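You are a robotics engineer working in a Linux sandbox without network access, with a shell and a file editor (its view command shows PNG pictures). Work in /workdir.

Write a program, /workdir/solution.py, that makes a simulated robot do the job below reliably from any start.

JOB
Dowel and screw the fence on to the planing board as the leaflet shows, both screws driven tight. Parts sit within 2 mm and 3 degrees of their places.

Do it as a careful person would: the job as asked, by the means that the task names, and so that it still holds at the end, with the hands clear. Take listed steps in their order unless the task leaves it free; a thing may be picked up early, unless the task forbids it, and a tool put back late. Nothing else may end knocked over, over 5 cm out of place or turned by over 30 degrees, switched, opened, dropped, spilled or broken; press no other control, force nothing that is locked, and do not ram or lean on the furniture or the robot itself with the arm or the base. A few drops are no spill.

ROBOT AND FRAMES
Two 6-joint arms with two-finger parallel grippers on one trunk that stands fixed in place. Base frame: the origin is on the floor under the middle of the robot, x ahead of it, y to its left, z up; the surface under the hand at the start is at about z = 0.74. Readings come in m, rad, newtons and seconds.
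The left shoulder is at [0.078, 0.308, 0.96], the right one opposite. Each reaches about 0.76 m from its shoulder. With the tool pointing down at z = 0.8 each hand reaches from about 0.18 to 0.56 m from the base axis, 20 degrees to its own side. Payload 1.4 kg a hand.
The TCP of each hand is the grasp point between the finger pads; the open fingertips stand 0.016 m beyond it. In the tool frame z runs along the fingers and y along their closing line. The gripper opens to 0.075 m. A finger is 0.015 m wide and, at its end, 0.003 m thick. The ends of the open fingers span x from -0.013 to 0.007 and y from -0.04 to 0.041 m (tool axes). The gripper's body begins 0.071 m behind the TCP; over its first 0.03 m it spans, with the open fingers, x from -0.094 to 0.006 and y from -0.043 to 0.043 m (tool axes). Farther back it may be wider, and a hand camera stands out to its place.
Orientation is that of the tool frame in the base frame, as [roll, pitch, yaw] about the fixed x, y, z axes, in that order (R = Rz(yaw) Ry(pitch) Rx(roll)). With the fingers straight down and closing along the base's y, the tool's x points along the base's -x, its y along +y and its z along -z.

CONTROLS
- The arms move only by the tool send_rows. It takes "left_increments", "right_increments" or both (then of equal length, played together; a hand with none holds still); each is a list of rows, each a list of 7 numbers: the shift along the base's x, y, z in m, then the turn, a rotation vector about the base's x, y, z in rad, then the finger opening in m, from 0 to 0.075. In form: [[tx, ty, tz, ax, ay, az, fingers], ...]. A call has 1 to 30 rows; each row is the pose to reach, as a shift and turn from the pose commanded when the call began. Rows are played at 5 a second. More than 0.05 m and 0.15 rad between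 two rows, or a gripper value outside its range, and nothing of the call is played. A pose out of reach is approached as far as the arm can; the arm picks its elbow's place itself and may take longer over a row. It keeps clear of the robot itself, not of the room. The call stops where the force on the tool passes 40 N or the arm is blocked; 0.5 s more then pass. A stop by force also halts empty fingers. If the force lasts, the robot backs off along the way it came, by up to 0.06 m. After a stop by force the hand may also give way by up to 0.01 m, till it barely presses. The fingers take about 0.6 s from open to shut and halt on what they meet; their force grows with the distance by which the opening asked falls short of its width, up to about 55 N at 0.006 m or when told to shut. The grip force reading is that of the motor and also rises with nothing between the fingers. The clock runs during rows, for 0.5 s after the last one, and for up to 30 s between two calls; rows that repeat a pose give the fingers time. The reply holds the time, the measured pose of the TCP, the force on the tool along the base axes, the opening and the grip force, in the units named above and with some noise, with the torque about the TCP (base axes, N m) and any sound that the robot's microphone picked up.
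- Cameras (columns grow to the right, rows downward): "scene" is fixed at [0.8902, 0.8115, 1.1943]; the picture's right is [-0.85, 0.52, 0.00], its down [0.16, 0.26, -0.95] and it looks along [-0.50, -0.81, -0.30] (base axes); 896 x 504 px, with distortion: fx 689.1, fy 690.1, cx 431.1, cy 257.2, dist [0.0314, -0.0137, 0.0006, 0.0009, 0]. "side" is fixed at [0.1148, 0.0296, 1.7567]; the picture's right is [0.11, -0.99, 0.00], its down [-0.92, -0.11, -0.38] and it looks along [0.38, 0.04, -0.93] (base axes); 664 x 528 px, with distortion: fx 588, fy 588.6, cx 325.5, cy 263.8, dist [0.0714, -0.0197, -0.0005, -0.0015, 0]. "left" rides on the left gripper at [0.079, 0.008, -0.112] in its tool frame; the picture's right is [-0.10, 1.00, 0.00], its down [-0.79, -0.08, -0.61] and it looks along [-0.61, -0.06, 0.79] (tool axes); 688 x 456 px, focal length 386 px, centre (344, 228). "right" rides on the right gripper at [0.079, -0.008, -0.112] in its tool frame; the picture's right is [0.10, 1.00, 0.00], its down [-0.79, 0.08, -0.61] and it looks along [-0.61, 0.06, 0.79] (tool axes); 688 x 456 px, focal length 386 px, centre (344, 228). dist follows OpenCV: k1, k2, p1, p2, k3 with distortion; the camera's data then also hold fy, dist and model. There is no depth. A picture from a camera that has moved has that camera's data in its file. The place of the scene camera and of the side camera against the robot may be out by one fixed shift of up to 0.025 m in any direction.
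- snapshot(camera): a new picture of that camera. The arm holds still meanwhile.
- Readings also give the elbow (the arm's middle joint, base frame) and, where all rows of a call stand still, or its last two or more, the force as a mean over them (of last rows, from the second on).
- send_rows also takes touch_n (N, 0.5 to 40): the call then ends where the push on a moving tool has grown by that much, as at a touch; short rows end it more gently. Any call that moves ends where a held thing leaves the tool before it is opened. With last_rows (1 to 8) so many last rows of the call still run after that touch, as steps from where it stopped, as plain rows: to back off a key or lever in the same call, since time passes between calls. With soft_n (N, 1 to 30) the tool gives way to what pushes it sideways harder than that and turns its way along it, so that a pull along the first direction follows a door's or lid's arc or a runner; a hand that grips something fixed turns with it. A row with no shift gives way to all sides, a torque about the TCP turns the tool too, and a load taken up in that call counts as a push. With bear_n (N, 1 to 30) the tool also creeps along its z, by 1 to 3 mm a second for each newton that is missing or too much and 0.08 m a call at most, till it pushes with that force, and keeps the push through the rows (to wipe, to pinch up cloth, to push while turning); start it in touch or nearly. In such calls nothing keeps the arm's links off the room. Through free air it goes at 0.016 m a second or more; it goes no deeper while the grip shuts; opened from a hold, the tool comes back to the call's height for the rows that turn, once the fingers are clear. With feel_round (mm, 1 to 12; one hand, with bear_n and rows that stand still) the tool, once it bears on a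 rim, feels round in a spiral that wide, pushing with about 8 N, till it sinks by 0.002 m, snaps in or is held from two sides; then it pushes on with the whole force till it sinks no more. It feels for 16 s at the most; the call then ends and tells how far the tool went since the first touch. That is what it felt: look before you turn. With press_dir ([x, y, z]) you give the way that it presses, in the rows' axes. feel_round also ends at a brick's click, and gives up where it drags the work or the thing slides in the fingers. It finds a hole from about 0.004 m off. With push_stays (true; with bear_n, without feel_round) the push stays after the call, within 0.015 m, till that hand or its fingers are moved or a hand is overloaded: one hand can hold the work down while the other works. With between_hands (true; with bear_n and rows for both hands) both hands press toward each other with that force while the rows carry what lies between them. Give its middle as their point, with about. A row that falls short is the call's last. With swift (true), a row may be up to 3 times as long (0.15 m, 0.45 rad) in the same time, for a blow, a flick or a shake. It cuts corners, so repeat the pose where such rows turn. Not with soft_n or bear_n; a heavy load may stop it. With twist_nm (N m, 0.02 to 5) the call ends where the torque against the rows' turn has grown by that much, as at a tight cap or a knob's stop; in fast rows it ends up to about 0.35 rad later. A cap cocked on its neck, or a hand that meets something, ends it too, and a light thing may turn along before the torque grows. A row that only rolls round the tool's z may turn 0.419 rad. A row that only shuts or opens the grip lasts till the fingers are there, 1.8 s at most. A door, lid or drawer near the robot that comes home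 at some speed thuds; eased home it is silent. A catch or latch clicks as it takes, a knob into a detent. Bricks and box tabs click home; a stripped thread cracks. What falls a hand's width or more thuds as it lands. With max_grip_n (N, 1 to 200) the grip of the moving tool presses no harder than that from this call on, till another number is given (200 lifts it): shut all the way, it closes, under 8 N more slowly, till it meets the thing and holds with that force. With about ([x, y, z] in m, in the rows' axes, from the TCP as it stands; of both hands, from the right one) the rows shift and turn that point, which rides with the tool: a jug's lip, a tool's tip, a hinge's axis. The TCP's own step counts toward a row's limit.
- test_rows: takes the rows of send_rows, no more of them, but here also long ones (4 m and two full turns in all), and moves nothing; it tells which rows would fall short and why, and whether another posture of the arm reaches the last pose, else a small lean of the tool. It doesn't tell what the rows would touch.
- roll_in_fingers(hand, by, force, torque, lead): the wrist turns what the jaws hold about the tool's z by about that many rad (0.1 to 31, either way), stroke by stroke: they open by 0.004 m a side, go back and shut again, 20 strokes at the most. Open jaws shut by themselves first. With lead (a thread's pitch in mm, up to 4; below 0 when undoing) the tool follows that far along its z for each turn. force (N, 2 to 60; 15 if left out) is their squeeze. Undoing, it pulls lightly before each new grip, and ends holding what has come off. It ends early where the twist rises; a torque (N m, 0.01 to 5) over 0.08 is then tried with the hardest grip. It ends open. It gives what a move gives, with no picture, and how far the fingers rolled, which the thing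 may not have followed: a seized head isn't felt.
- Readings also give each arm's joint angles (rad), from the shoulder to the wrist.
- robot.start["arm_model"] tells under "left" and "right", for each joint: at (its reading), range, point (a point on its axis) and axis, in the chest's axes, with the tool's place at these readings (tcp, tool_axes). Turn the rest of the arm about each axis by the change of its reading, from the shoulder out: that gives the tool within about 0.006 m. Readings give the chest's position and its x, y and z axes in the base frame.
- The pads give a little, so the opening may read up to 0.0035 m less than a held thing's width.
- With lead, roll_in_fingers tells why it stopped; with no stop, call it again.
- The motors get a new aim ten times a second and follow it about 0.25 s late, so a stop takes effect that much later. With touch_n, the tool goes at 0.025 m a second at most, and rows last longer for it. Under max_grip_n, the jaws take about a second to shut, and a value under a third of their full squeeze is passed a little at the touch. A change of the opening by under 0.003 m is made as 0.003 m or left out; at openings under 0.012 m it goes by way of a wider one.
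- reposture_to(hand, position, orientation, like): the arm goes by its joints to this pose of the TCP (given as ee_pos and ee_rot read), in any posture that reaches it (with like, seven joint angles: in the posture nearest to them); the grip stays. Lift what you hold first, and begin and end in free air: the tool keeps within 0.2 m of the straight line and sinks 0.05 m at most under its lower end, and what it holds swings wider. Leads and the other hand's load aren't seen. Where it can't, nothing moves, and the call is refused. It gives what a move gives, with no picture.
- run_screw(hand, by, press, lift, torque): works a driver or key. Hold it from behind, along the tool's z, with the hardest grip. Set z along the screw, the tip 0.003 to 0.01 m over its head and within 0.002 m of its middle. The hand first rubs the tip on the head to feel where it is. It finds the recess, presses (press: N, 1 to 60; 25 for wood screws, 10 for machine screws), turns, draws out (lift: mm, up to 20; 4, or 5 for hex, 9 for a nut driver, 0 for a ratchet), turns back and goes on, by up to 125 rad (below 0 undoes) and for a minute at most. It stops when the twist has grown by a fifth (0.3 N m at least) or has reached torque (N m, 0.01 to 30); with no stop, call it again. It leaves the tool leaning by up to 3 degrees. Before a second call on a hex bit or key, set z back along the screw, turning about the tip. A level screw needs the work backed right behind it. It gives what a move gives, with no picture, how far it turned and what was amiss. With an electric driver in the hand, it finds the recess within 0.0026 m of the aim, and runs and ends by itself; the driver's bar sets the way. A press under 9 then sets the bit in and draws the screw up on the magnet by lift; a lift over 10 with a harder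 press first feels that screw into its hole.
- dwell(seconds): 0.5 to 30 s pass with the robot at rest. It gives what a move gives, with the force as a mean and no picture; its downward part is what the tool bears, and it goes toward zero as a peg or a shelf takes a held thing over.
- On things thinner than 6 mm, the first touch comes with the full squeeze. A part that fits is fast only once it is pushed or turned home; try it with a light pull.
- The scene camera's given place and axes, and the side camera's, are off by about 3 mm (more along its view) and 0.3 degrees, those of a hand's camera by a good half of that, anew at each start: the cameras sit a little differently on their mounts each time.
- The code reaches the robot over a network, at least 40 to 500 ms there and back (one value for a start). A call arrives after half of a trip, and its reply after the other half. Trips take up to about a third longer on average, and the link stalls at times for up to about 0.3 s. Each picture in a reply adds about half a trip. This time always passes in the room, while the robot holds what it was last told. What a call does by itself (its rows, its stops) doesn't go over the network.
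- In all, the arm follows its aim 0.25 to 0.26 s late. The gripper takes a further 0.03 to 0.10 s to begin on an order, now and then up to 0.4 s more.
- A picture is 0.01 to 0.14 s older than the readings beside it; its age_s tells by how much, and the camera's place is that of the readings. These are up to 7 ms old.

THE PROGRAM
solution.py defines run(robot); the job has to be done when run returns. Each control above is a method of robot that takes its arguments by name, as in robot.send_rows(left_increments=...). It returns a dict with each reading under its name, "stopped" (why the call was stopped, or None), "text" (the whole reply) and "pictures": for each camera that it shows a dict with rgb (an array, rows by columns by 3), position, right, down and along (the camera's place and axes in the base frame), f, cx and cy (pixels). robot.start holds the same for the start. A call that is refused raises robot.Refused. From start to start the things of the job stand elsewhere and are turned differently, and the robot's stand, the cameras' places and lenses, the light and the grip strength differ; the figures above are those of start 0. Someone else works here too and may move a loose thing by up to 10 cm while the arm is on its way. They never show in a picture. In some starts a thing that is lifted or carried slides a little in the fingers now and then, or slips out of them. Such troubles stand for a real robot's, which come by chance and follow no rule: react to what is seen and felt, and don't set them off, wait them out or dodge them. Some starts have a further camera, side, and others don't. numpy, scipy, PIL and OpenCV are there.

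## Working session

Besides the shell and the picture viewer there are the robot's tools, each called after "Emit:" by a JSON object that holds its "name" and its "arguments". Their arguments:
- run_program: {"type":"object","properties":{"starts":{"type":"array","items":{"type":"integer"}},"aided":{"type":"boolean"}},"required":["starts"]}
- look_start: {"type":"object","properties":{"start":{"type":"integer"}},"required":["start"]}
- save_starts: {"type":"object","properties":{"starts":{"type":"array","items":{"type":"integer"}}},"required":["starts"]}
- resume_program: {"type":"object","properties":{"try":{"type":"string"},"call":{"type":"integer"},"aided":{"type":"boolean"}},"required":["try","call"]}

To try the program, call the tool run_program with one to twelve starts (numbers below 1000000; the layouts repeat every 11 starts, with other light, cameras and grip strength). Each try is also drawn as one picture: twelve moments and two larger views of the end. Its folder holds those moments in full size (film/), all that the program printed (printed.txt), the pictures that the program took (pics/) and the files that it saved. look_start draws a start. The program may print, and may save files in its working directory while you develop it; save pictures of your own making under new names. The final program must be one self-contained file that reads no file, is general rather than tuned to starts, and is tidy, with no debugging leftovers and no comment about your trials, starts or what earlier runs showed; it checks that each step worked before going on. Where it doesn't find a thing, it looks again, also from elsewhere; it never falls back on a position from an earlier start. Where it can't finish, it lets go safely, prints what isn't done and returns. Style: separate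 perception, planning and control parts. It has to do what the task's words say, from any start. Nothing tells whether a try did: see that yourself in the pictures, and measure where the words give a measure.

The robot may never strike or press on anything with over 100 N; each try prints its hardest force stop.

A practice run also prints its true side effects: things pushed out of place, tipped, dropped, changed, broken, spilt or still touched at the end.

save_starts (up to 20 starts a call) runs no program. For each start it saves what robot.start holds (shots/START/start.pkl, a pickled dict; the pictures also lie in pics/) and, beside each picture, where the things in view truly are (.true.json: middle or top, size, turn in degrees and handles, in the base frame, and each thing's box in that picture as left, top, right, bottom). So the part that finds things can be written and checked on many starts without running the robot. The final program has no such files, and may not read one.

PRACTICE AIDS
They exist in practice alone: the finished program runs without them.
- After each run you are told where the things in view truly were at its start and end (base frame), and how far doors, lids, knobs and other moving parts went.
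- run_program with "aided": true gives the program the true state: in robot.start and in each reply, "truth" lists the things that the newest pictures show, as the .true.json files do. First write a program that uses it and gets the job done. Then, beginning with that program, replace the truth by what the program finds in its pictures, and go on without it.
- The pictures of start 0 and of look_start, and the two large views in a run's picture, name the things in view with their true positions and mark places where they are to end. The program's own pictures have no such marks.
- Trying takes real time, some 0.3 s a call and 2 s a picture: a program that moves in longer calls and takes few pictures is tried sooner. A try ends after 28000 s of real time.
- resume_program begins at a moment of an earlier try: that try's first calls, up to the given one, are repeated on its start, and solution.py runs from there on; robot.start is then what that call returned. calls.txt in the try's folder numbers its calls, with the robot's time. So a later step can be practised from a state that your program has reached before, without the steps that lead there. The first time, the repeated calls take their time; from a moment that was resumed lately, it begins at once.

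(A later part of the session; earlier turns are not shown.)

```bash
cd /workdir; cat src/40_hand.py src/45_crew.py
```

```text
# =============================================================================
# Control: one arm
# =============================================================================

class Link:
    """The robot's calls, with the latest readings kept."""

    def __init__(self, robot):
        self.robot = robot
        self.readings = dict(robot.start)
        self.clicks = 0

    def call(self, name, **arguments):
        try:
            reply = getattr(self.robot, name)(**arguments)
        except self.robot.Refused as refusal:
            raise Trouble(f"the robot refused a call: {refusal}") from refusal
        self.readings.update(reply)
        self.clicks += "click" in reply.get("heard", "")
        if "heard" in reply: note("heard", reply["heard"])
        return reply


class Hand:
    """Moves one tool. Goals are true poses in the base frame; the calibration turns them into readings."""

    STIFFNESS = np.array([80.0, 80.0, 80.0, 10.0, 10.0, 10.0])
    FRICTION = np.array([0.15, 0.36, 0.3, 0.3, 0.22, 0.25]) * DEG
    TRIM = np.array([0.02, 0.03, 0.03, 0.05, 0.05, 0.05])
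    LEAD = np.array([0.092, 16.5 * DEG])  # With its command farther ahead than this, the arm counts as blocked.

    def __init__(self, link, side, kinematics, calibration):
        self.link, self.side, self.arm, self.calibration = link, side, kinematics, calibration
        self.command, self.adrift = self.read, False
        self.joints = self.arm.joints(self.read)
        self.asked = min(self.opening, 0.075)
        self.slack, self.trim = np.zeros(6), np.zeros(6)
        self.weight, self.push = [], []
        self.held, self.cargo = None, np.zeros((0, 3))

    def _reading(self, name):
        return self.link.readings[f"{self.side}_{name}"]

    @property
    def read(self):
        return pose(Rotation.from_euler("xyz", self._reading("ee_rot")).as_matrix(), self._reading("ee_pos"))

    @property
    def opening(self):
        return self._reading("grip_width")

    @property
    def posture(self):
        return Posture(self.side, self.joints, self.slack, self.weight + self.push)

    @property
    def tool(self):
        return self.calibration.true(self.posture)

    def look(self):
        picture = self.link.call("snapshot", camera=self.side)["pictures"][self.side]
        self._track([])
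        return View(picture, self.read, self.posture, self.opening, self.calibration)

    def _track(self, passed):
        """Follows each joint through its play: the link trails the motor."""
        for joints in [self.arm.joints(tool) for tool in passed + [self.read]]:
            self.slack = np.clip(self.slack - (joints - self.joints), -Calibration.PLAY, Calibration.PLAY)
            self.joints = joints

    def play(self, commands, opening=None, **options):
        """Sends commanded poses as rows. If they are cut short, the command is taken from the readings."""
        if opening is not None:
            self.asked = opening
        while commands:
            rows = [[*difference(command, self.command), self.asked] for command in commands[:30]]
            count = next((k for k, row in enumerate(rows) if norm(row[3:6]) > 2.4), len(rows))
            reply = self.link.call("send_rows", **{f"{self.side}_increments": np.array(rows[:count]).tolist()}, **options)
            if reply["stopped"] or "out of reach" in reply["text"]:
                self._track([])
                self.command, self.push, self.trim, self.adrift = self.read, [], np.zeros(6), True
                if "left the tool" in reply["text"]:
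                    self.unload()
                raise Trouble(f"the {self.side} arm's move was cut short ({reply['stopped'] or 'out of reach'})")
            self._track([] if self.push else commands[:count][:-3])
            self.command, commands = commands[count - 1], commands[count:]

    def _command_for(self, goal, sense=np.zeros(6)):
        """The command that holds the tool at the goal. The joints are springs; those that turn in some sense trail by their friction."""
        loads = self.weight + self.push
        slack = self.slack - sense * Calibration.PLAY - np.abs(sense) * self.slack
        q = self.calibration.joints(self.side, goal, slack, loads)
        q = q + self.trim + sense * self.FRICTION - self.arm.load_torques(q, loads) / self.STIFFNESS
        q[2] = max(q[2], self.arm.straight)
        return self.arm.forward(np.clip(q, self.arm.low + 0.01, self.arm.high - 0.01))

    @staticmethod
    def _paced(path, step, turn):
        """Rows along a dense path, easing in and out."""
        cost = np.r_[0, np.cumsum([max(d / step, a / turn) + 1e-9 for d, a in map(gap, path, path[1:])])]
        count = int(np.ceil(cost[-1] + min(2.0, cost[-1])))
        speed = np.minimum(1, np.minimum(np.arange(count) + 0.7, np.arange(count)[::-1] + 0.3) / 2)
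        marks = np.interp(np.cumsum(speed) / speed.sum() * cost[-1], cost, np.arange(len(path)))
        pieces = np.minimum(marks.astype(int), len(path) - 2)
        return [blend(path[k], path[k + 1], mark - k) for k, mark in zip(pieces, marks)]

    def follow(self, goals, opening=None, step=0.035, turn=0.125):
        """Runs through a dense path of true poses."""
        self.trim = np.zeros(6)
        self.play(self._paced([self.command] + [self._command_for(goal) for goal in goals], step, turn), opening)

    def _lacking(self, goal):
        return self.calibration.joints(self.side, goal, self.slack, self.weight) - self.joints

    def line(self, goal, opening=None, step=0.015):
        """Straight to the goal, through free air."""
        sense = np.clip(self._lacking(goal) / (0.08 * DEG), -1, 1)
        path = [self.command, self._command_for(self.tool, sense), self._command_for(goal, sense)]
        self.play(self._paced(path, step, 0.08), opening)

    def miss(self, goal, points):
        """How far points of the tool are from where the goal has them; height counts less."""
        return np.linalg.norm((apply(goal, points) - apply(self.tool, points)) * (1, 1, 0.4), axis=-1).max()

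    def settle(self, goal, within, points=((0, 0, 0),), tries=8):
        """Goes to the goal and corrects until the readings put these points of the tool there."""
        for _ in range(tries):
            if self.miss(goal, points) < within and gap(self.tool, goal)[1] < 0.4 * DEG + 4 * within:
                return
            self.line(goal)
            self.trim = np.clip(self.trim + 0.35 * self._lacking(goal), -self.TRIM, self.TRIM)

    def height(self, goal, point):
        """How high a point of the tool is over where the goal has it."""
        return apply(self.tool, point)[2] - apply(goal, point)[2]

    def press(self, goal, point, forces, hold=0):
        """Pushes a point of the tool, which is in touch, down with rising force, keeping it over the goal. Gives its height."""
        for force in forces:
            height = self.height(goal, point)
            for share in np.arange(1, 0, -0.04):
                self.push = [(UP * force * share, point)]
                command = self._command_for(raised(goal, height - 0.001))
                if np.all(gap(command, self.read) < self.LEAD):
                    break
            rows = self._paced([self.command, command], 0.015, 0.08)
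            self.play(rows + rows[-1:] * hold)
        return self.height(goal, point)

    def touch(self, goal, point, above, within, force):
        """Comes down on a point of the tool from that far above the goal and bears on it lightly. Gives its height."""
        self.settle(raised(goal, above + 0.006), 0.004, [point])
        self.settle(raised(goal, above), within, [point])
        self.line(raised(goal, -0.003), step=0.005)
        return self.press(goal, point, [force])

    def feel(self, goal, point, highest, within):
        """The height over the goal of what lies under a point of the tool, which is known to be no higher than that."""
        self.settle(raised(goal, highest + 0.004), within, [point])
        self.line(raised(goal, highest - 0.004), step=0.005)
        for _ in range(3):
            height = self.height(goal, point)
            self.line(raised(goal, height - 0.004), step=0.005)
            if self.height(goal, point) > height - 0.0012:
                break
        return self.press(goal, point, [3])

    def sink(self, goal, point, depth):
        """Lets a point down to that depth under the goal in small steps. It gives up as soon as the point lags or strays."""
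        sense = np.clip(self._lacking(raised(goal, -0.012)) / (0.3 * DEG), -1, 1)
        for level in np.arange(self.height(goal, point), -depth - 0.004, -0.0013)[1:]:
            self.play([self._command_for(raised(goal, level), sense)])
            error = apply(self.tool, point) - apply(goal, point)
            if error[2] < -depth:
                return True
            if error[2] > level + 0.0024 or norm(error[:2]) > 0.0018 - 0.5 * min(0, error[2] + 0.003):
                break
        note("sink", mm(level), mm(error))
        return False

    def shove(self, goal, point, force):
        """A short, firm push of a point that bears at the goal, so that it has no time to wander. Tells whether it ran through."""
        light, bearing, self.push = self.command, self.push, [(UP * force, point)]
        firm, self.push = self._command_for(goal), bearing
        count = int(np.ceil(max(np.divide(gap(light, firm), (0.14, 0.42)))))
        ramp = [blend(light, firm, k / count) for k in range(count + 1)]
        try:
            self.play(ramp[1:] + ramp[::-1], swift=True)
        except Trouble:
            return False
        return True

    def ease(self):
        """Takes the push off, staying where the tool is."""
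        if self.push:
            tool, self.push = self.tool, []
            self.play(self._paced([self.command, self._command_for(tool)], 0.02, 0.08))

    def lift(self, height, opening=None, step=0.015):
        """Straight up from where the tool is. After a stop, the readings in free air tell anew what is commanded."""
        self.ease()
        before = self.joints
        self.line(raised(self.tool, height + 0.018 * self.adrift), opening, step)
        if self.adrift:
            sense = np.clip((self.joints - before) / (0.3 * DEG), -1, 1)
            self.command, self.adrift = self._command_for(self.tool, sense), False

    def unload(self):
        self.held, self.cargo, self.weight = None, np.zeros((0, 3)), []

    def grip(self, opening):
        self.play([self.command] * 4, opening)
        return self.opening


# =============================================================================
# Control: both arms at the bench
# =============================================================================

def patch(near, far, right, left, height=TABLE):
    """Points spread over a rectangle."""
    return np.array(list(itertools.product(np.linspace(near, far, 4), np.linspace(right, left, 4), [height])))


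class Crew:
    """Moves that keep clear of things; looking for things, taking them and putting them down."""

    BENCH = {"right": ((0.33, 0.62, -0.32, 0.10), (0.58, 0.80, -0.25, 0.12)),
             "left": ((0.33, 0.60, -0.05, 0.30), (0.55, 0.82, -0.10, 0.30))}

    def __init__(self, robot):
        self.link = Link(robot)
        arms = {side: Kinematics(robot.start["arm_model"][side], robot.start["chest position"]) for side in ("left", "right")}
        self.calibration = Calibration(arms)
        self.left, self.right = (Hand(self.link, side, arms[side], self.calibration) for side in arms)
        self.scene = Scene(self.calibration)
        self.eyes = {}

    def other(self, hand):
        return self.right if hand is self.left else self.left

    def space(self, hand, without=None):
        return Space(hand, self.scene.heights(without), self.other(hand))

    def spaces(self, without=None):
        """The room that each hand has while the other is parked."""
        heights = self.scene.heights(without)
        return [Space(hand, heights) for hand in (self.right, self.left)]

    def move(self, hand, goal, opening=None, without=None):
        path = self.space(hand, without).route(goal, hand.asked if opening is None else opening)
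        if path is None:
            raise Trouble(f"the {hand.side} arm has no clear way")
        hand.follow(path, opening)

    def park(self, hand):
        """Takes a hand aside. The driver, the one load with a weight, stays upright."""
        x, y, _ = hand.arm.base
        tilt, ahead, height = (62 * DEG, 0.34, 0.29) if hand.weight else (8 * DEG, 0.24, 0.25)
        goal = pose(aim(0, tilt), (x + ahead, y + 0.08 * np.sign(y), TABLE + height))
        if gap(hand.tool, goal)[0] > 0.04:
            self.move(hand, goal)

    def look_at(self, hand, points, distance, turn=0.0, tilt=0.0):
        """A view of the points, with about that turn from the arm's own direction; None if the arm can't get one."""
        self.park(self.other(hand))
        space = self.space(hand)
        goal = space.viewpoint(self.eyes[hand.side], points, distance, space.bearing(np.mean(points, 0)) + turn, tilt)
        path = None if goal is None else space.route(goal, 0)
        if path is None:
            return None
        hand.follow(path, 0)
        return hand.look()

    def find_parts(self):
        if not self.calibration.fingertips and self.scene[FENCE] is None:
            self._first_survey()
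        self.scene.need(BLOCK)

    def _first_survey(self):
        """Finds the bed, calibrates both arms on it, and takes stock of the bench."""
        scene, views = self.scene, []

        def look(hand, points, distance, turn=0, tilt=0):
            view = self.look_at(hand, points, distance, turn * DEG, tilt * DEG)
            if view:
                scene.calibrate(view)
                views.append(view)

        for hand in (self.left, self.right):
            hand.grip(0)
            self.eyes[hand.side] = hand.look()
        near, far = (patch(*area) for area in self.BENCH["right"])
        for hand, turn in ((self.right, 0), (self.right, 40), (self.right, -40), (self.left, 0)):
            if scene[BED] is None:
                look(hand, near, 0.4, turn, -10)
        if scene[BED] is None:
            raise Trouble("the bed is not to be seen")
        look(self.right, patch(0.48, 0.68, -0.48, -0.2, TABLE + 0.07), 0.33, 20, 10)
        scene.take_stock(views, [BLOCK])
        look(self.right, far, 0.4, 0, 15)
        for hand, distance, wanted, angles in ((self.right, 0.25, 5, ((90, -30), (0, 30), (-90, -25), (45, 0), (-45, 0), (0, -20))),
                                               (self.left, 0.32, 2, ((10, -5), (-20, 35), (-30, 10), (30, 15), (0, 20)))):
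            for index, (turn, tilt) in enumerate(angles):
                if index < len(angles) - 3 or self.calibration.count(hand.side) < wanted:
                    look(hand, scene.bed_points(), distance, turn, tilt)
        near, far = (patch(*area) for area in self.BENCH["left"])
        for points, distance, turn, tilt in ((near, 0.33, -60, -20), (near, 0.33, 30, -15), (far, 0.4, 0, 15), (far, 0.4, -50, 5)):
            look(self.left, points, distance, turn, tilt)
        for side in self.eyes:
            own = [view for view in views if view.side == side]
            pixel = find_fingertips(own) if len(own) > 2 else None
            if pixel is not None:
                self.calibration.add_fingertips(own[0], pixel)
        scene.frames[BED.name] = flat_pose(*self.calibration.marks[-1])
        scene.take_stock(views, [FENCE, STAND, BLOCK])

    def survey(self, boxes, attempt, hands=None):
        """Looks the bench over again, each time from another side, and closer at what might be a missing box."""
        hands, turn = hands or (self.left, self.right), (0, 35, -35, 65, -65)[attempt % 5] * DEG
        views = [self.look_at(hand, patch(*area), 0.36, turn, 0) for hand in hands for area in self.BENCH[hand.side][::-1]]
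        views = [view for view in views if view]
        for box in self.scene.take_stock(views, [BED, *boxes]):
            likely = [frame for frame in box.guesses(views) if any(box.recognised(view, frame) for view in views)]
            for frame in [frame for frame in likely if 0.3 < frame[0, 3] < 0.82][:2]:
                hand = min(hands, key=lambda hand: norm(frame[:3, 3] - hand.arm.base))
                view = self.look_at(hand, corners(frame, box.size), 0.3, turn, -10 * DEG)
                fit = view and box.search([view])
                if fit:
                    self.scene.place(box, fit.world)
                    break

    def sight(self, hand, box, distance=0.28, tilt=-10 * DEG):
        """Looks at a box from above, if need be from several sides; gives the view and the box's fit."""
        for turn, farther in ((0, 1), (50 * DEG, 1.3), (-50 * DEG, 1.3)):
            view = self.look_at(hand, corners(self.scene[box], box.size), distance * farther, turn, tilt)
            fit = view and (box.spot(view, self.scene[box]) or box.search([view]))
            if fit:
                self.scene.place(box, fit.world)
                return view, fit
        raise Trouble(f"the {box.name} is not to be seen")

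    def measure_twice(self, points, target, measure):
        """What a measure gives in two views of the left camera, whose lines of sight to the target lie well apart."""
        space, used, results = self.space(self.left), [], []
        outlooks = space.outlooks(self.eyes["left"], points, target)
        for _ in range(7):
            if not outlooks:
                break
            outlook = best_outlook(outlooks, used or outlooks)
            outlooks = [other for other in outlooks if gap(other.tool, outlook.tool)[0] > 0.05]
            path = space.route(outlook.tool, 0)
            if path is not None:
                self.left.follow(path, 0)
                result = measure(self.left.look())
                note("outlook", dg(outlook.way, 0), round(outlook.error, 2), result is not None)
                if result is not None:
                    used.append(outlook)
                    results.append(result)
            if len(results) == 2:
                return results
        raise Trouble("the left camera doesn't find the work")

    def hover(self, grip, without):
        """Brings the open hand over a grip and gives its view from there."""
        self.park(self.other(grip.hand))
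        self.move(grip.hand, raised(grip.tool, HOVER), grip.opening, without)
        return grip.hand.look()

    def take(self, grip, thing, skin):
        """Comes down from the hover, shuts on a thing and lifts it. Gives the thing's pose in the tool frame."""
        hand, corner = grip.hand, lowest_corner(grip.tool[:3, :3])
        if grip.grounded:
            height = hand.touch(grip.tool, corner, 0.006, 0.0012, 1.5 + 4 * abs(grip.tool[2, 1]))
        else:
            hand.settle(raised(grip.tool, 0.014), 0.003, [corner])
            hand.settle(grip.tool, 0.001, [corner])
            height = 0.0
        width = hand.grip(0) if height < 0.006 else 0
        held = centred(inverse(hand.tool) @ raised(thing, height))
        note("take", hand.side, "height", mm(height), "width", mm(width))
        if not grip.holding[0] < width < grip.holding[1]:
            hand.grip(grip.opening)
            hand.lift(HOVER)
            raise Trouble("the grip missed")
        hand.cargo, hand.held = apply(held, skin), held
        hand.lift(HOVER)

    def put(self, hand, place, opening):
        """Sets the held thing down at a place and lets go of it."""
        tool = place @ inverse(hand.held)
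        self.move(hand, raised(tool, HOVER))
        height = hand.touch(tool, hand.held[:3, 3], 0.006, 0.003, 1.5)
        note("put", mm(height))
        self.release(hand, opening)

    def nudge(self, nudge, without):
        hand, start = nudge.hand, nudge.path[0]
        self.park(self.other(hand))
        self.move(hand, raised(start, HOVER), 0, without)
        hand.settle(raised(start, 0.018), 0.002, [FINGER_END])
        hand.settle(start, 0.002, [FINGER_END], tries=3)
        for tool in nudge.path[2:]:
            hand.line(tool, step=0.008)
        hand.line(shifted(nudge.path[-1], start[:3, 3] - nudge.path[1][:3, 3]))
        hand.lift(HOVER)

    def datum(self, hand, goal, aside, depth):
        """How high the fingertips find the bed's top to be, felt beside a goal that is that far above it."""
        beside = shifted(goal, aside * goal[:3, 1] * np.sign(goal[1, 1]) - UP * depth)
        self.move(hand, raised(beside, 0.025), 0)
        height = hand.feel(beside, FINGER_END, 0.003, 0.002)
        note("datum", mm(height))
        hand.lift(depth + 0.02)
        return height

    def free(self, places):
        """After a mishap: takes both hands off the work, and sets what they still hold down at one of the places."""
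        for hand in (self.right, self.left):
            if hand.held is not None and hand.opening < 0.002:
                hand.unload()
            if hand.adrift or self.space(hand).clearance(hand.tool, hand.opening, hand.cargo) < 0.015:
                hand.lift(HOVER)
            if hand.held is not None:
                self.park(self.other(hand))
                space = self.space(hand)
                opening = min(0.075, hand.opening + 0.018)
                fitting = (place for place in both_ways(places) if space.allows(place @ inverse(hand.held), opening))
                self.put(hand, next(fitting, flattened(hand.tool @ hand.held, places[0][2, 3])), opening)

    def withdraw(self):
        """Sets down what is still held, and takes both hands clear of the work."""
        if self.scene[BED] is not None and not self.right.weight:
            self.free(fence_places(self.scene[BED]) if self.scene[FENCE] is None else dowel_places(self.scene[BED]))
        for hand in (self.left, self.right):
            self.park(hand)

    @staticmethod
    def release(hand, opening):
        hand.unload()
        hand.play([hand.command] * 2, min(opening, hand.opening + 0.006))
        hand.grip(opening)
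        hand.lift(HOVER)
```

```bash
cd /workdir; sed -n 1,330p src/50_job.py
```

```text
# =============================================================================
# The job
# =============================================================================

def pecks(pitch):
    """Offsets at which to try a hole: the middle twice, then two rings."""
    rings = [(radius * pitch, angle) for radius, count in ((1, 6), (2, 10)) for angle in np.arange(count) * 2 * np.pi / count]
    return [np.zeros(3)] * 2 + [radius * np.array([np.cos(angle), np.sin(angle), 0]) for radius, angle in rings]


class Pressing:
    """Keeps track of a part that is shoved home: how high it stood when last felt, and how hard to shove next."""

    HARDEST = 54

    def __init__(self, height, force=38):
        self.height, self.force, self.shoves = height, force, 0

    def home(self, height):
        """Takes in a newly felt height. The part is home when it is down, or nearly so and the hardest shove didn't move it."""
        stalled = self.shoves > 0 and height > self.height - 0.001
        done = self.shoves > 0 and height < (0.002 if stalled and self.force == self.HARDEST else 0.0008)
        self.height, self.shoves = height, self.shoves + 1
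        self.force = min(self.HARDEST, self.force + 8 * stalled)
        return done


class Dowelling:
    """Leaflet step 2. A dowel is laid on the bed, where the right hand has room to take it by one end."""

    def __init__(self, crew):
        self.crew, self.scene, self.hand = crew, crew.scene, crew.right

    def fit(self, hole):
        if hole not in self.scene.filled:
            self._take_upright(self._staged())
            self._insert(hole)
        self._press_home(hole)

    def recover(self, attempt):
        self.crew.free(dowel_places(self.scene[BED]))
        self.crew.survey([FENCE, STAND], attempt)

    def _staged(self):
        """A dowel that lies on the bed. The bed is searched first if the bench has too few."""
        scene = self.scene
        loose = [dowel for dowel in scene.dowels if not scene.over_bed(dowel[:3, 3])]
        dowel = self._see_on_bed() if len(loose) + len(scene.filled) < len(DOWEL_HOLES) else None
        if dowel is None or not any(upright_grips(self.crew.spaces(dowel)[0], dowel)):
            self._fetch()
            dowel = self._see_on_bed()
        if dowel is None:
            raise Trouble("the dowel is not on the bed")
        return dowel

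    def _see_on_bed(self):
        for tilt in (-20, 0):
            view, bed = self.crew.sight(self.hand, BED, 0.22, tilt * DEG)
            dowel = self.scene.sight_dowel_on_bed(view, bed)
            if dowel is not None:
                return dowel
        return None

    def _fetch(self):
        crew, scene = self.crew, self.scene
        for dowel in sorted(scene.dowels, key=lambda dowel: dowel[0, 3]):
            spaces = crew.spaces(dowel)
            grip, place = staging(dowel_grips(spaces, dowel), dowel, dowel_places(scene[BED]),
                                  lambda place: any(upright_grips(spaces[0], place)))
            if grip:
                break
        else:
            raise Trouble("no dowel is to be had")
        note("dowel", mm(dowel[:3, 3]), grip.hand.side, "cost", round(grip.cost, 2))
        seen = scene.sight_dowel(crew.hover(grip, dowel), dowel)
        note("seen", mm(seen[:3, 3] - dowel[:3, 3]), dg(wrap(yaw_of(seen) - yaw_of(dowel))))
        grip.follow(dowel, seen)
        crew.take(grip, seen, DOWEL_SKIN)
        scene.forget_dowel(seen)
        crew.put(grip.hand, place, grip.opening)
        scene.dowels.append(place)

    def _take_upright(self, dowel):
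        grip = next(upright_grips(self.crew.spaces(dowel)[0], dowel), None)
        if grip is None:
            raise Trouble("the dowel lies badly")
        self.crew.move(self.hand, raised(grip.tool, HOVER), grip.opening, dowel)
        forward = dowel[:3, 0] @ grip.tool[:3, 2] > 0
        self.crew.take(grip, dowel if forward else dowel @ pose(rot_z(np.pi)), DOWEL_SKIN)
        self.scene.forget_dowel(dowel)

    def _measure(self, goal):
        """The held dowel's pose in the tool frame, seen against the bench."""
        crew, hand = self.crew, self.hand
        space, tip = crew.spaces()[0], apply(goal @ hand.held, (DOWEL_LENGTH / 2, 0, 0))
        tools = (shifted(goal, spot + UP * 0.045 - tip) for spot in self.scene.bare_spots(tip))
        for tool in itertools.islice((tool for tool in tools if space.room(tool) > 0.005 and space.clearance(tool, 0.01) > 0.01), 0, 9, 8):
            crew.move(hand, tool)
            held = held_dowel(hand.look(), hand.held)
            if held is not None:
                return held
        raise Trouble("the dowel sits askew in the fingers")

    def _insert(self, hole):
        crew, scene, hand = self.crew, self.scene, self.hand
        goal = upright_over(crew.spaces()[0], hand.held, apply(scene[BED], DOWEL_HOLES[hole]))
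        held = self._measure(goal)
        tip = apply(held, (DOWEL_LENGTH / 2, 0, 0))
        crew.move(hand, raised(goal, 0.025))
        goal = self._aim(goal, held, hole)
        beside = shifted(goal, scene[BED][:3, 1] * 0.011)
        hand.touch(beside, tip, 0.008, 0.003, 3)
        surface = hand.press(beside, tip, [7])
        note("surface", mm(surface))
        hand.lift(0.01)
        for attempt, offset in enumerate(pecks(0.002)):
            if attempt == 1:
                goal = self._aim(goal, held, hole)
            target = shifted(goal, offset + UP * surface)
            hand.settle(raised(target, 0.003), 0.0008, [tip])
            hand.settle(raised(target, -0.003), 0.001, [tip], tries=2)
            note("off", mm(apply(hand.tool, tip) - apply(target, tip)))
            depths = [-hand.press(target, tip, [force]) for force in (3, 7)]
            if depths[-1] > 0.0012:
                depths.append(-hand.press(target, tip, [11]))
            note("peck", attempt, mm(depths))
            if depths[-1] > 0.0022:
                hand.ease()
                crew.release(hand, 0.026)
                scene.filled.append(hole)
                return
            hand.lift(0.01)
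        raise Trouble("the dowel doesn't go into its hole")

    def _aim(self, goal, held, hole):
        """The tool's pose with the dowel's end on the hole, from a view close above it."""
        self.hand.settle(raised(goal, 0.014), 0.002)
        bed = self.scene.sight_bed(self.hand.look())
        rotation = turn_between(goal[:3, :3] @ held[:3, 0], -bed[:3, 2]) @ goal[:3, :3]
        return pose(rotation, apply(bed, DOWEL_HOLES[hole]) - rotation @ apply(held, (DOWEL_LENGTH / 2, 0, 0)))

    def _press_home(self, hole):
        """Shoves the dowel down with the fingertips, harder if need be, until it stands no higher than it should."""
        crew, scene, hand = self.crew, self.scene, self.hand
        top = DOWEL_HOLES[hole] + UP * DOWEL_PROUD
        goal = fingertips_on(crew.spaces()[0], apply(scene[BED], top), 0.006)
        datum = crew.datum(hand, goal, 0.02, DOWEL_PROUD)
        pressing, misses = Pressing(0.012), 0
        for _ in range(20):
            hand.settle(raised(goal, 0.024), 0.003)
            goal = shifted(goal, (apply(scene.sight_bed(hand.look()), top) - apply(goal, FINGER_END)) * (1, 1, 0))
            target = raised(goal, datum)
            height = hand.feel(target, FINGER_END, pressing.height, 0.0007)
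            off = hand.miss(raised(target, height), [FINGER_END])
            note("home", mm(height), "off", mm(apply(hand.tool, FINGER_END) - apply(target, FINGER_END))[:2], pressing.force)
            misses = misses + 1 if height < -0.005 else 0
            if not misses and off < (0.0014 if pressing.height > 0.009 else 0.002):
                if pressing.home(height):
                    hand.lift(HOVER)
                    return
                hand.shove(raised(target, max(0, height - 0.004)), FINGER_END, 26 if height > 0.009 else pressing.force)
            hand.lift(max(0.012, 0.016 - height))
            if misses == 3:
                scene.filled.remove(hole)
                raise Trouble("the dowel is not in its hole")
        raise Trouble("the dowel doesn't go home")


class Fencing:
    """Leaflet step 3. If the right hand can't take the fence by its middle where it lies, it is laid on the bed first."""

    def __init__(self, crew):
        self.crew, self.scene, self.hand = crew, crew.scene, crew.right
        self.seated = False

    def fit(self):
        if not self.seated:
            if self._seating_grip(self.scene.need(FENCE)) is None:
                self._fetch()
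            self._take(self._seating_grip(self.scene[FENCE]))
            self._seat()
        self._press_home()
        self.scene.place(FENCE, self.scene[BED] @ FENCE_SEAT)

    def recover(self, attempt):
        self.crew.free(fence_places(self.scene[BED]))
        self.crew.survey([FENCE, STAND], attempt)

    def _seating_grip(self, fence):
        return next(seating_grips(self.crew.spaces(FENCE)[0], fence, self.scene[BED] @ FENCE_SEAT), None)

    def _take(self, grip):
        crew, scene = self.crew, self.scene
        if grip is None:
            raise Trouble("the fence can't be taken")
        before = scene[FENCE]
        fit = FENCE.spot(crew.hover(grip, FENCE), before)
        if fit is None:
            raise Trouble("the fence is no longer where it was")
        scene.place(FENCE, fit.world)
        note("fence", grip.hand.side, round(grip.cost, 2), fit.matched, fit.expected, mm(scene[FENCE][:3, 3] - before[:3, 3]))
        grip.follow(before, scene[FENCE])
        crew.take(grip, scene[FENCE], box_skin(FENCE_SIZE))
        scene.frames[FENCE.name] = None

    def _staging(self, fence):
        """The best grip to carry the fence from there to the bed, the place for it, and the cost of that."""
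        spaces = self.crew.spaces(FENCE)
        grip, place = staging(fence_grips(spaces, fence), fence, fence_places(self.scene[BED]), self._seating_grip)
        return grip, place, grip.rated() if grip else 20 + 7 * awkwardness(spaces, fence)

    def _fetch(self):
        """Lays the fence on the bed. If it lies awkwardly, it is first nudged round."""
        crew, scene = self.crew, self.scene
        for nudges_left in (3, 2, 1, 0):
            grip, place, cost = self._staging(scene[FENCE])
            nudges = list(fence_nudges(crew.spaces(FENCE), scene[FENCE])) if nudges_left and cost > 4.5 else []
            costs = [self._staging(nudge.outcome)[2] + 1.2 for nudge in nudges]
            note("fence cost", round(cost, 2), np.round(costs, 1))
            if min(costs, default=cost) >= cost:
                break
            nudge = nudges[np.argmin(costs)]
            before = scene[FENCE]
            crew.sight(nudge.hand, FENCE)
            if gap(before, scene[FENCE])[0] < 0.015:
                correction = scene[FENCE] @ inverse(before)
                crew.nudge(nudge._replace(path=[correction @ tool for tool in nudge.path]), FENCE)
                scene.place(FENCE, correction @ nudge.outcome)
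                crew.sight(nudge.hand, FENCE)
                note("nudged", mm(scene[FENCE][:2, 3] - (correction @ nudge.outcome)[:2, 3]), dg(yaw_of(before)), dg(yaw_of(nudge.outcome)), dg(yaw_of(scene[FENCE])))
        self._take(grip)
        crew.put(grip.hand, place, grip.opening)
        scene.place(FENCE, place)
        crew.sight(self.hand, FENCE)

    def _seat(self):
        crew, scene, hand = self.crew, self.scene, self.hand
        space = crew.spaces()[0]
        seat = max((FENCE_SEAT @ pose(rot_z(turn)) for turn in (0, np.pi)), key=lambda seat: space.room(scene[BED] @ seat @ inverse(hand.held)))
        goal = raised(scene[BED] @ seat, DOWEL_PROUD) @ inverse(hand.held)
        crew.move(hand, raised(goal, 0.025))
        goal = self._aim(goal, seat)
        middle, holes = hand.held[:3, 3], apply(hand.held, apply(inverse(FENCE_SEAT), DOWEL_HOLES))
        beside = shifted(goal, scene[BED][:3, 1] * 0.009)
        hand.touch(beside, middle, 0.008, 0.003, 3)
        surface = hand.press(beside, middle, [7])
        note("surface", mm(surface), mm((apply(hand.tool, holes) - apply(beside, holes))))
        hand.lift(0.01)
        for attempt, offset in enumerate(pecks(0.002)):
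            if attempt == 1:
                goal = self._aim(goal, seat)
            target = shifted(goal, offset + UP * surface)
            hand.settle(raised(target, 0.004), 0.0008, holes)
            hand.settle(raised(target, -0.003), 0.001, holes, tries=2)
            note("off", *mm(apply(hand.tool, holes) - apply(target, holes)))
            heights = []
            for force in (3, 7, 13, 20):
                hand.press(target, middle, [force])
                heights.append((apply(hand.tool, holes) - apply(target, holes))[:, 2])
            note("peck", attempt, *mm(np.transpose(heights)))
            if max(heights[-1]) < -0.002:
                hand.ease()
                place = hand.tool @ hand.held
                crew.release(hand, 0.058)
                scene.place(FENCE, place)
                self.seated = True
                return
            hand.lift(0.01)
        raise Trouble("the fence doesn't go on to the dowels")

    def _aim(self, goal, seat):
        """The tool's pose with the fence's holes on the dowels, from one view of both the fence and the bed."""
        hand = self.hand
        hand.settle(raised(goal, 0.014), 0.002)
        view = hand.look()
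        fit = FENCE.held(view, hand.held)
        if fit is None:
            raise Trouble("the fence sits askew in the fingers")
        note("held fence", fit.matched, fit.expected, mm(fit.in_tool[:3, 3] - hand.held[:3, 3]), dg(difference(fit.in_tool, hand.held)[3:]))
        hand.held = fit.in_tool
        covered = grow(view.outline(view.project(corners(fit.world, FENCE_SIZE))), 5)
        return raised(self.scene.sight_bed(view, covered) @ seat, DOWEL_PROUD) @ inverse(hand.held)

    def _press_home(self):
        """Shoves on the fence over each dowel in turn, until both ends are down."""
        crew, scene, hand = self.crew, self.scene, self.hand
        tops = apply(scene[BED], DOWEL_HOLES + UP * FENCE_SIZE[2])
        goals = [fingertips_on(crew.spaces()[0], top, 0.016) for top in tops]
        goals = [raised(goal, crew.datum(hand, goal, 0.045, FENCE_SIZE[2])) for goal in goals]
        ends, home = [Pressing(0.012, 46), Pressing(0.012, 46)], [False, False]
        for end in (1, 0) * 9:
            crew.move(hand, raised(goals[end], ends[end].height + 0.012), 0)
            height = hand.feel(goals[end], FINGER_END, ends[end].height, 0.002)
            note("home", end, mm(height), mm(hand.miss(raised(goals[end], height), [FINGER_END])), ends[end].force)
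            if height < -0.008:
                self.seated = False
                raise Trouble("the fence is not on its seat")
            home[end] = ends[end].home(height)
            if not home[end]:
                hand.shove(raised(goals[end], max(0, height - 0.003)), FINGER_END, ends[end].force)
            hand.lift(HOVER if all(home) else 0.012)
            if all(home):
                return
        raise Trouble("the fence doesn't go home")


class Screwing:
    """Leaflet step 4. The right hand holds the electric driver, whose magnet carries the screws; the left camera guides it."""

    PUSHING_TURN = 70 * DEG

    def __init__(self, crew):
        self.crew, self.scene, self.hand = crew, crew.scene, crew.right
        self.holster = None
        self.slots = list(range(len(STAND_HEADS)))
        self.loaded = False
        self.entered = set()

    def fit(self, hole):
        if not self.scene.driver_home and not self.loaded and norm(self.bit) > DRIVER_GRIP + 0.022:
            self.put_away()
        if self.scene.driver_home:
            self._take_driver()
        if not self.loaded and hole not in self.entered:
            self._pick()
        if not (self.loaded and self._insert(hole)):
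            self._meet(hole)
        self._start(hole)
```

```bash
cd /workdir; sed -n 331,620p src/50_job.py; cat dev/harness.py dev/full.py dev/build.py
```

```text
        self._drive(hole)

    def recover(self, attempt):
        crew, scene, hand = self.crew, self.scene, self.hand
        if scene.driver_home:
            self._let_go()
        elif hand.held is not None:
            hand.lift(0.045)
        crew.survey([STAND] * bool(self.slots) + [BLOCK] * scene.driver_home, attempt, None if scene.driver_home else [crew.left])
        scene.place(FENCE, scene[BED] @ FENCE_SEAT)

    @property
    def bit(self):
        if self.hand.held is None:
            raise Trouble("the driver has left the fingers")
        return self.hand.held[:3, 3]

    @property
    def driver(self):
        return self.hand.tool @ self.hand.held

    def _hold(self, held):
        skin = np.r_[DRIVER_SKIN, [-UP * SCREW_BELOW * self.loaded]]
        self.hand.held, self.hand.cargo = held, apply(held, skin)

    def _slid(self):
        """Looks at how the driver sits in the fingers, and tells whether that has changed."""
        fit = held_driver(self.hand.look(), self.hand.held)
        if fit is None:
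            raise Trouble("the driver doesn't sit in the fingers")
        slid = gap(fit.in_tool, self.hand.held)[0] > 0.0012
        if slid:
            note("in hand", mm(fit.in_tool[:3, 3] - self.bit), mm(apply(inverse(fit.in_tool), np.zeros(3))))
            self._hold(fit.in_tool)
        return slid

    def _hover(self, point, within):
        """Brings the bit of the upright driver to a point, and gives the tool's pose for that."""
        for _ in range(4):
            goal = upright(self.hand.tool, self.hand.held, point)
            self.hand.settle(goal, within, [self.bit])
            if not self._slid():
                return goal
        raise Trouble("the driver keeps sliding in the fingers")

    def _carry(self, point, turn):
        """Carries the bit to a point, high enough on the way for the driver to slide a little."""
        crew, hand = self.crew, self.hand
        crew.park(crew.left)
        self._slid()
        crew.move(hand, raised(bit_over(crew.spaces()[0], hand.held, point, turn), 0.025))
        self._slid()
        self._hover(point, 0.002)

    def _lead(self, point, heights):
        """Leads the bit along the vertical through a point, as far as nothing stops it. Tells whether it came all the way."""
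        goal = upright(self.hand.tool, self.hand.held, point)
        for height in heights:
            self.hand.settle(raised(goal, height), 0.0012, [self.bit], tries=2)
            if self.hand.height(goal, self.bit) > height + 0.0045:
                return False
        return True

    def _come_down(self, point):
        """Sets the bit down on a point. As it meets something it drifts outward, so it starts a little inward."""
        above = self._hover(point - 0.001 * self.driver[:3, 0] + UP * 0.005, 0.0008)
        report(self, "above", raised(above, -0.005))
        self.hand.line(raised(above, -0.007), step=0.004)
        report(self, "down", raised(above, -0.005))

    def _bear(self, force, hold=0, turn=0.0):
        """Bears on the bit where it stands, with the driver upright. Tells whether it kept its footing."""
        hand, before = self.hand, self.driver[:3, 3]
        goal = upright(pose(rot_z(turn)) @ hand.tool, hand.held, before)
        hand.press(goal, self.bit, [force], hold)
        report(self, force, goal)
        kept = norm(self.driver[:2, 3] - before[:2]) < 0.006
        if not kept:
            hand.push, hand.trim = [], np.zeros(6)
        return kept

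    def _bear_on_screw(self, force, hold=0, turn=0.0):
        if not self._bear(force, hold, turn):
            raise Trouble("the bit slipped off the screw")

    def _aim(self, box, spot, refine=lambda view, point: point):
        """Where the bit has to be, by the right arm's reckoning, to stand over a spot of a box; and whether it has a screw."""
        frame, driver = self.scene[box], self.driver
        target = apply(frame, spot)

        def measure(view):
            fit, offset = box.spot(view, frame), find_shaft(view, driver)
            seen = refine(view, apply(fit.world, spot)) if fit and offset is not None else None
            if seen is None:
                return None
            self.scene.place(box, fit.world)
            way = across(view, driver[:3, 3])
            return np.r_[way[:2], way @ (seen - target) - offset], self.loaded and screw_on_bit(view, driver, offset)

        points = np.r_[corners(frame, box.size), apply(driver, np.outer(np.linspace(-0.02, 0.06, 12), UP))]
        rows, screws = zip(*self.crew.measure_twice(points, target, measure))
        rows = np.r_[rows, 0.06 * np.eye(2, 3)]
        shift = np.linalg.lstsq(rows[:, :2], rows[:, 2], rcond=None)[0]
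        note("aim", mm(shift))
        return target + np.r_[shift, 0], any(screws)

    def _take_driver(self):
        crew, scene, hand = self.crew, self.scene, self.hand
        crew.sight(hand, BLOCK, 0.3, 15 * DEG)
        driver = scene[BLOCK] @ pose(place=BLOCK_BIT)
        grip = driver_grip(crew.spaces(BLOCK)[0], driver)
        crew.move(hand, shifted(grip.tool, -0.07 * driver[:3, 0]), grip.opening)
        view = hand.look()
        fit = held_driver(view, inverse(view.tool) @ driver)
        if fit is None:
            raise Trouble("the driver is not in its block")
        grip.tool = shifted(grip.tool, apply(fit.world, UP * DRIVER_GRIP) - grip.tool[:3, 3])
        hand.settle(grip.tool, 0.001)
        held = centred(inverse(hand.tool) @ fit.world)
        if not grip.holding[0] < hand.grip(0) < grip.holding[1]:
            raise Trouble("the grip missed the driver")
        self._hold(held)
        self._slid()
        self.holster = self.driver
        hand.weight = [(-UP * DRIVER_WEIGHT, np.zeros(3))]
        scene.driver_home = False
        self._lead(self.holster[:3, 3], (0.02, 0.045, 0.07, 0.095))

    def _pick(self):
        """Presses the bit into a head until it starts to turn, so that it finds the cross, and draws the screw out."""
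        crew, hand = self.crew, self.hand
        if not self.slots:
            raise DeadEnd("no screw is left")
        spot = STAND_HEADS[self.slots[0]]
        self._carry(apply(self.scene.need(STAND), spot) + UP * 0.018, 0)
        for _ in range(6):
            head, _ = self._aim(STAND, spot, lambda view, point: find_head(view, point, 0.003))
            self._come_down(head)
            all(self._bear(force) for force in (2, 4, 6, 7))
            hand.ease()
            self._lead(self.driver[:3, 3], (0.006, 0.016, 0.03, 0.048))
            self._slid()
            view = crew.left.look()
            report(self, "up", hand.tool)
            if find_head(view, apply(self.scene[STAND], spot)) is None:
                offset = find_shaft(view, self.driver)
                if offset is None or screw_on_bit(view, self.driver, offset):
                    self.slots.pop(0)
                    self.loaded = True
                    self._hold(hand.held)
                    return
            self._hover(head + UP * 0.018, 0.002)
        raise Trouble("the bit doesn't take up the screw")

    def _insert(self, hole):
        """Feels the screw into its hole; it hangs loosely and must not be tipped. Tells whether it was still on the bit."""
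        hand, over = self.hand, UP * (SCREW_BELOW + 0.013)
        self._carry(apply(self.scene[FENCE], SCREW_HOLES[hole]) + over, 0)
        for tries in (3, 8, 8):
            mouth, self.loaded = self._aim(FENCE, SCREW_HOLES[hole])
            if not self.loaded:
                return False
            for offset in pecks(0.0014)[:tries]:
                entry = mouth + offset + UP * SCREW_BELOW
                goal = raised(self._hover(entry + UP * 0.004, 0.0008), -0.004)
                report(self, "above", goal)
                if hand.sink(goal, self.bit, 0.007):
                    self.entered.add(hole)
                    self._lead(entry, (-0.012, -0.018, -0.023))
                    report(self, "in", goal)
                    return True
                hand.lift(0.012)
            self._hover(mouth + over, 0.002)
        raise Trouble("the screw doesn't go into its hole")

    def _start(self, hole):
        """Starts the thread, then swings the hand round the screw to where the wrist can push harder."""
        crew, hand = self.crew, self.hand
        for force in (2, 5, 8, 11, 13):
            self._bear_on_screw(force, 4 * (force > 5))
        self.loaded = False
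        self._hold(hand.held)
        self._bear_on_screw(5)
        crew.park(crew.left)
        goal = bit_over(crew.spaces()[0], hand.held, self.driver[:3, 3], self.PUSHING_TURN)
        for left in range(7, 0, -1):
            self._bear_on_screw(5, turn=wrap(yaw_of(goal @ hand.held) - yaw_of(self.driver)) / left)

    def _meet(self, hole):
        """Sets the bit on a screw that was left standing in its hole."""
        self._carry(apply(self.scene[FENCE], SCREW_HOLES[hole]) + UP * 0.04, 0)
        mouth, _ = self._aim(FENCE, SCREW_HOLES[hole])
        if hole not in self.entered:
            raise DeadEnd("a screw has come off the bit")
        self.hand.feel(raised(self._hover(mouth + UP * 0.02, 0.001), -0.02), self.bit, 0.012, 0.0008)

    def _drive(self, hole):
        """The driver runs while it is pushed, the stronger the harder. Its clutch clicks when the screw is tight."""
        link, hand = self.crew.link, self.hand
        clicks, heights = link.clicks, []
        for force in [7, 11, 15, 18, 21] + [24] * 8:
            self._bear_on_screw(force, 4)
            heights.append(self.driver[2, 3])
            if link.clicks > clicks or (len(heights) > 6 and heights[-3] - heights[-1] < 0.001):
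                break
        for force in [31, 33] + [35] * 10:
            if link.clicks > clicks or not hand.shove(upright(hand.tool, hand.held, self.driver[:3, 3] - UP * 0.001), self.bit, force):
                break
            self._bear_on_screw(24)
        if not hand.adrift:
            all(self._bear(force) for force in (10, 2))
        self._slid()
        proud = self.driver[2, 3] + RECESS - apply(self.scene[FENCE], SCREW_HOLES[hole])[2]
        note("driven", link.clicks - clicks, mm(proud), mm(np.diff(heights)))
        hand.lift(0.04)
        if link.clicks == clicks or proud > 0.006:
            raise Trouble("the screw is not tight")

    def put_away(self):
        crew, scene, hand = self.crew, self.scene, self.hand
        if scene.driver_home:
            return
        foot = self.holster[:3, 3]
        mouth = foot + UP * (BLOCK_SIZE[2] - BLOCK_BIT[2]) - 0.001 * self.holster[:3, 0]
        self._carry(mouth + UP * 0.012, yaw_of(self.holster) - crew.spaces()[0].bearing(foot))
        for offset in pecks(0.003):
            self._come_down(mouth + offset)
            for force in (1, 2, 3, 3):
                if self.driver[2, 3] < mouth[2] - 0.007 or not self._bear(force):
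                    break
            hand.ease()
            if self.driver[2, 3] < mouth[2] - 0.005:
                break
            hand.lift(0.01)
        else:
            raise Trouble("the driver doesn't go into its block")
        if not self._lead(np.r_[self.driver[:2, 3], foot[2]], (0.04, 0.022, 0.006, -0.001)):
            raise Trouble("the driver sticks in its block")
        report(self, "in", hand.tool)
        self._let_go()

    def _let_go(self):
        """Opens the fingers and takes them back from round the driver in its block."""
        hand, tool = self.hand, self.hand.tool
        hand.unload()
        self.scene.driver_home = True
        if self.crew.space(hand).clearance(tool, 0.075) < 0.005 and tool[2, 3] > TABLE + 0.1:
            hand.line(tool)
            hand.play([hand.command] * 2, min(0.075, hand.opening + 0.006))
            hand.grip(0.075)
            hand.line(shifted(hand.tool, -0.07 * unit(tool[:3, 2] * (1, 1, 0))))


def persist(step, recover, attempts=5):
    """Does a step, and after each mishap recovers and tries again. Tells whether it worked out."""
    for attempt in range(attempts):
        try:
            if attempt:
                recover(attempt - 1)
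            step()
            return True
        except Trouble as trouble:
            print(f"Trouble: {trouble}.")
            note("TROUBLE", trouble, where())
            if isinstance(trouble, DeadEnd):
                break
    return False


def run(robot):
    crew = Crew(robot)
    dowelling, fencing, screwing = Dowelling(crew), Fencing(crew), Screwing(crew)
    stages = [[("finding the parts", crew.find_parts, lambda attempt: crew.survey([BLOCK], attempt))],
              [(f"dowel {hole + 1}", functools.partial(dowelling.fit, hole), dowelling.recover) for hole in (0, 1)],
              [("the fence", fencing.fit, fencing.recover)],
              [(f"screw {hole + 1}", functools.partial(screwing.fit, hole), screwing.recover) for hole in (0, 1)]]
    undone = []
    for stage in stages:
        blocked = bool(undone)
        for name, step, recover in stage:
            if blocked or not persist(step, recover):
                undone.append(name)
            mark(name, locals())
    if not persist(screwing.put_away, screwing.recover, 3):
        undone.append("putting the driver away")
    if not persist(crew.withdraw, lambda attempt: None, 3):
        undone.append("clearing the hands")
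    print(f"Not done: {', '.join(undone)}." if undone else "The fence is dowelled and screwed on.")
import pickle,time,os,traceback,io
np.set_printoptions(precision=4,suppress=True,linewidth=170)
class Rec:
    def __init__(s,robot,base=0): s.r=robot; s.start=robot.start; s.Refused=robot.Refused; s.n=base; s.f=open('log.pkl','wb'); s.put('start',{},robot.start)
    def put(s,n,a,rep):
        r={k:v for k,v in rep.items() if k!='pictures'}
        r['pictures']={c:{**p,'rgb':cv2.imencode('.png',p['rgb'],[cv2.IMWRITE_PNG_COMPRESSION,1])[1]} for c,p in rep.get('pictures',{}).items()}
        r['n']=s.n; pickle.dump((n,a,r),s.f); s.f.flush()
    def __getattr__(s,n):
        def f(**a):
            rep=getattr(s.r,n)(**a); s.n+=1; s.put(n,a,rep); return rep
        return f
REPORT=False; REC=[None]; NOTES=[None]
def extra(rep): return [l for l in rep['text'].split('\n') if not l.startswith(('left_','right_','chest','clock','right joints','left joints'))]
def mm(v,n=1): return np.round(np.asarray(v)*1000,n)
def dg(v,n=2): return np.round(np.asarray(v)/DEG,n)
def note(*a):
    if NOTES[0] is None: NOTES[0]=open('notes.txt','w')
    print(REC[0].n if REC[0] else '',*a,file=NOTES[0],flush=True)
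class _P(pickle.Pickler):
    def persistent_id(s,o):
        if isinstance(o,Rec): return ('rec','')
        if isinstance(o,type) and globals().get(o.__name__) is o: return ('g',o.__name__)
        if isinstance(o,Box): return ('g',o.name.upper())
class _U(pickle.Unpickler):
    def persistent_load(s,p): return REC[0] if p[0]=='rec' else globals()[p[1]]
_look=Hand.look
def _logged(self):
    v=_look(self)
    with open('views.pkl','ab') as f: pickle.dump(dict(n=REC[0].n,side=v.side,read=self.read,posture=v.posture.__dict__,opening=v.opening,terms={k:t.copy() for k,t in self.calibration.terms.items()},held=self.held,bench=dict(self.calibration.bench_colours)),f)
    return v
Hand.look=_logged
def checkpoint(job,tag):
    eyes=job.crew.eyes
    for v in eyes.values():
        for k in list(v.__dict__):
            if k in ('linear','red','blue','light'): del v.__dict__[k]
    job.crew.link.readings.pop('pictures',None)
    with open(f'{tag}.pkl','wb') as f: _P(f).dump((REC[0].n,job))
    note('CHECKPOINT',tag)
def restore(robot,path):
    REC[0]=Rec(robot); n,job=_U(open(path,'rb')).load(); REC[0].n=n; _fix(job); return job
def _fix(job):
    c=job.crew.calibration
    job.crew.link.__dict__.setdefault('clicks',0)
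    for h in (job.crew.left,job.crew.right): h.__dict__.setdefault('adrift',False)
    if not hasattr(c,'bench_colours'): c.bench_colours={'left':(np.array([-.04,-.39]),95),'right':(np.array([-.02,-.345]),100)}
    return job
def start(robot):
    REC[0]=Rec(robot); return REC[0]
def tr(link,names,cam='side'):
    T=link.call('snapshot',camera=cam)['truth']
    note('  T',' | '.join(f"{t['name'][-6:]} {t.get('pivot',t['centre'])} y{t.get('yaw',t.get('now'))} t{t.get('tilt',t.get('axis'))}" for t in T if any(n in t['name'] for n in names)))
    return T
def st(h,tag=''):
    note(tag,'tcp',mm(h.tool[:3,3]),'F',h._reading('ft_force'),'M',np.array(h._reading('moment')),'w',mm(h.opening),h._reading('grasp_force'),extra(h.link.readings))
def guarded(f):
    def run(robot):
        try: f(robot)
        except Exception as e: note(traceback.format_exc()[-900:]); print('FAILED',repr(e))
    return run
class J: pass
def trace(cls,names,what,cam='scene'):
    for nm in names:
        def wrap_(f,nm=nm):
            def g(self,*a,**k):
                r=f(self,*a,**k); T=self.link.call('snapshot',camera=cam)['truth']
                note(nm,self.push and self.push[0][0][2],mm(self.tool[:3,3]),self._reading('ft_force'),mm(self.opening),'|'.join(f"{t.get('pivot',t['centre'])} y{t.get('yaw')} t{t.get('tilt')}" for t in T if what(t))); return r
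            return g
        setattr(cls,nm,wrap_(getattr(cls,nm)))
def where():
    import sys
    return ' < '.join(f'{f.name}:{f.lineno}' for f in traceback.extract_tb(sys.exc_info()[2])[::-1][:5])
def mark(name,L):
    job=J(); job.crew=L['crew']; job.D,job.F,job.S=L['dowelling'],L['fencing'],L['screwing']; S=job.crew.scene
    if name.startswith('find'):
        c=job.crew.calibration; note('sightings',len(c.sightings),'misfit',round(c.misfit),'marks',len(c.marks),'tips',list(c.fingertips),*[(k,*mm(f[:2,3],0).tolist(),float(dg(yaw_of(f),0))) for k,f in S.frames.items() if f is not None],'dowels',*[mm(f[:2,3],0) for f in S.dowels])
    checkpoint(job,name.replace(' ','')+''); note('clock',job.crew.link.readings['clock'],L['undone'])
_run=run
def truth(self):
    T=self.crew.link.call('snapshot',camera='scene')['truth']
    return T,([t for t in T if 'shaft' in t['name']] or [dict(pivot=[0,0,0],axis=[0,0],now=0)])[0]
def report(self,tag,goal):
    if not REPORT or 'truth' not in self.crew.link.readings: return
    hand=self.hand; T,sh=truth(self)
    sc=min([t for t in T if 'wood screw' in t['name']] or [dict(centre=[0,0,0],yaw=0,tilt=0)],key=lambda t:norm(np.subtract(t['centre'],sh['pivot'])))
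    note(tag,mm(apply(hand.tool,self.bit)-apply(goal,self.bit)),dg(difference(hand.tool,goal)[3:],1),'F',hand._reading('ft_force')[2],hand._reading('moment'),'| sh',mm(sh['pivot'],0),sh['axis'][:2],sh['now'],'| sc',mm(sc['centre'],0),sc['yaw'],sc['tilt'],[l for l in extra(self.crew.link.readings) if 'so far' not in l and 'snap' not in l][:0])
    return sh,sc
@guarded
def run(robot): _run(start(robot))
import glob,sys
src=''.join(open(f).read() for f in sorted(glob.glob('/workdir/src/*.py')))
open('/workdir/dev/sol.py','w').write(src)
if len(sys.argv)>1 and sys.argv[1]=='final': open('/workdir/solution.py','w').write(src)
elif len(sys.argv)>1:
    open('/workdir/solution.py','w').write(src+'\n'+open('/workdir/dev/harness.py').read()+'\n'+open(sys.argv[1]).read())
```

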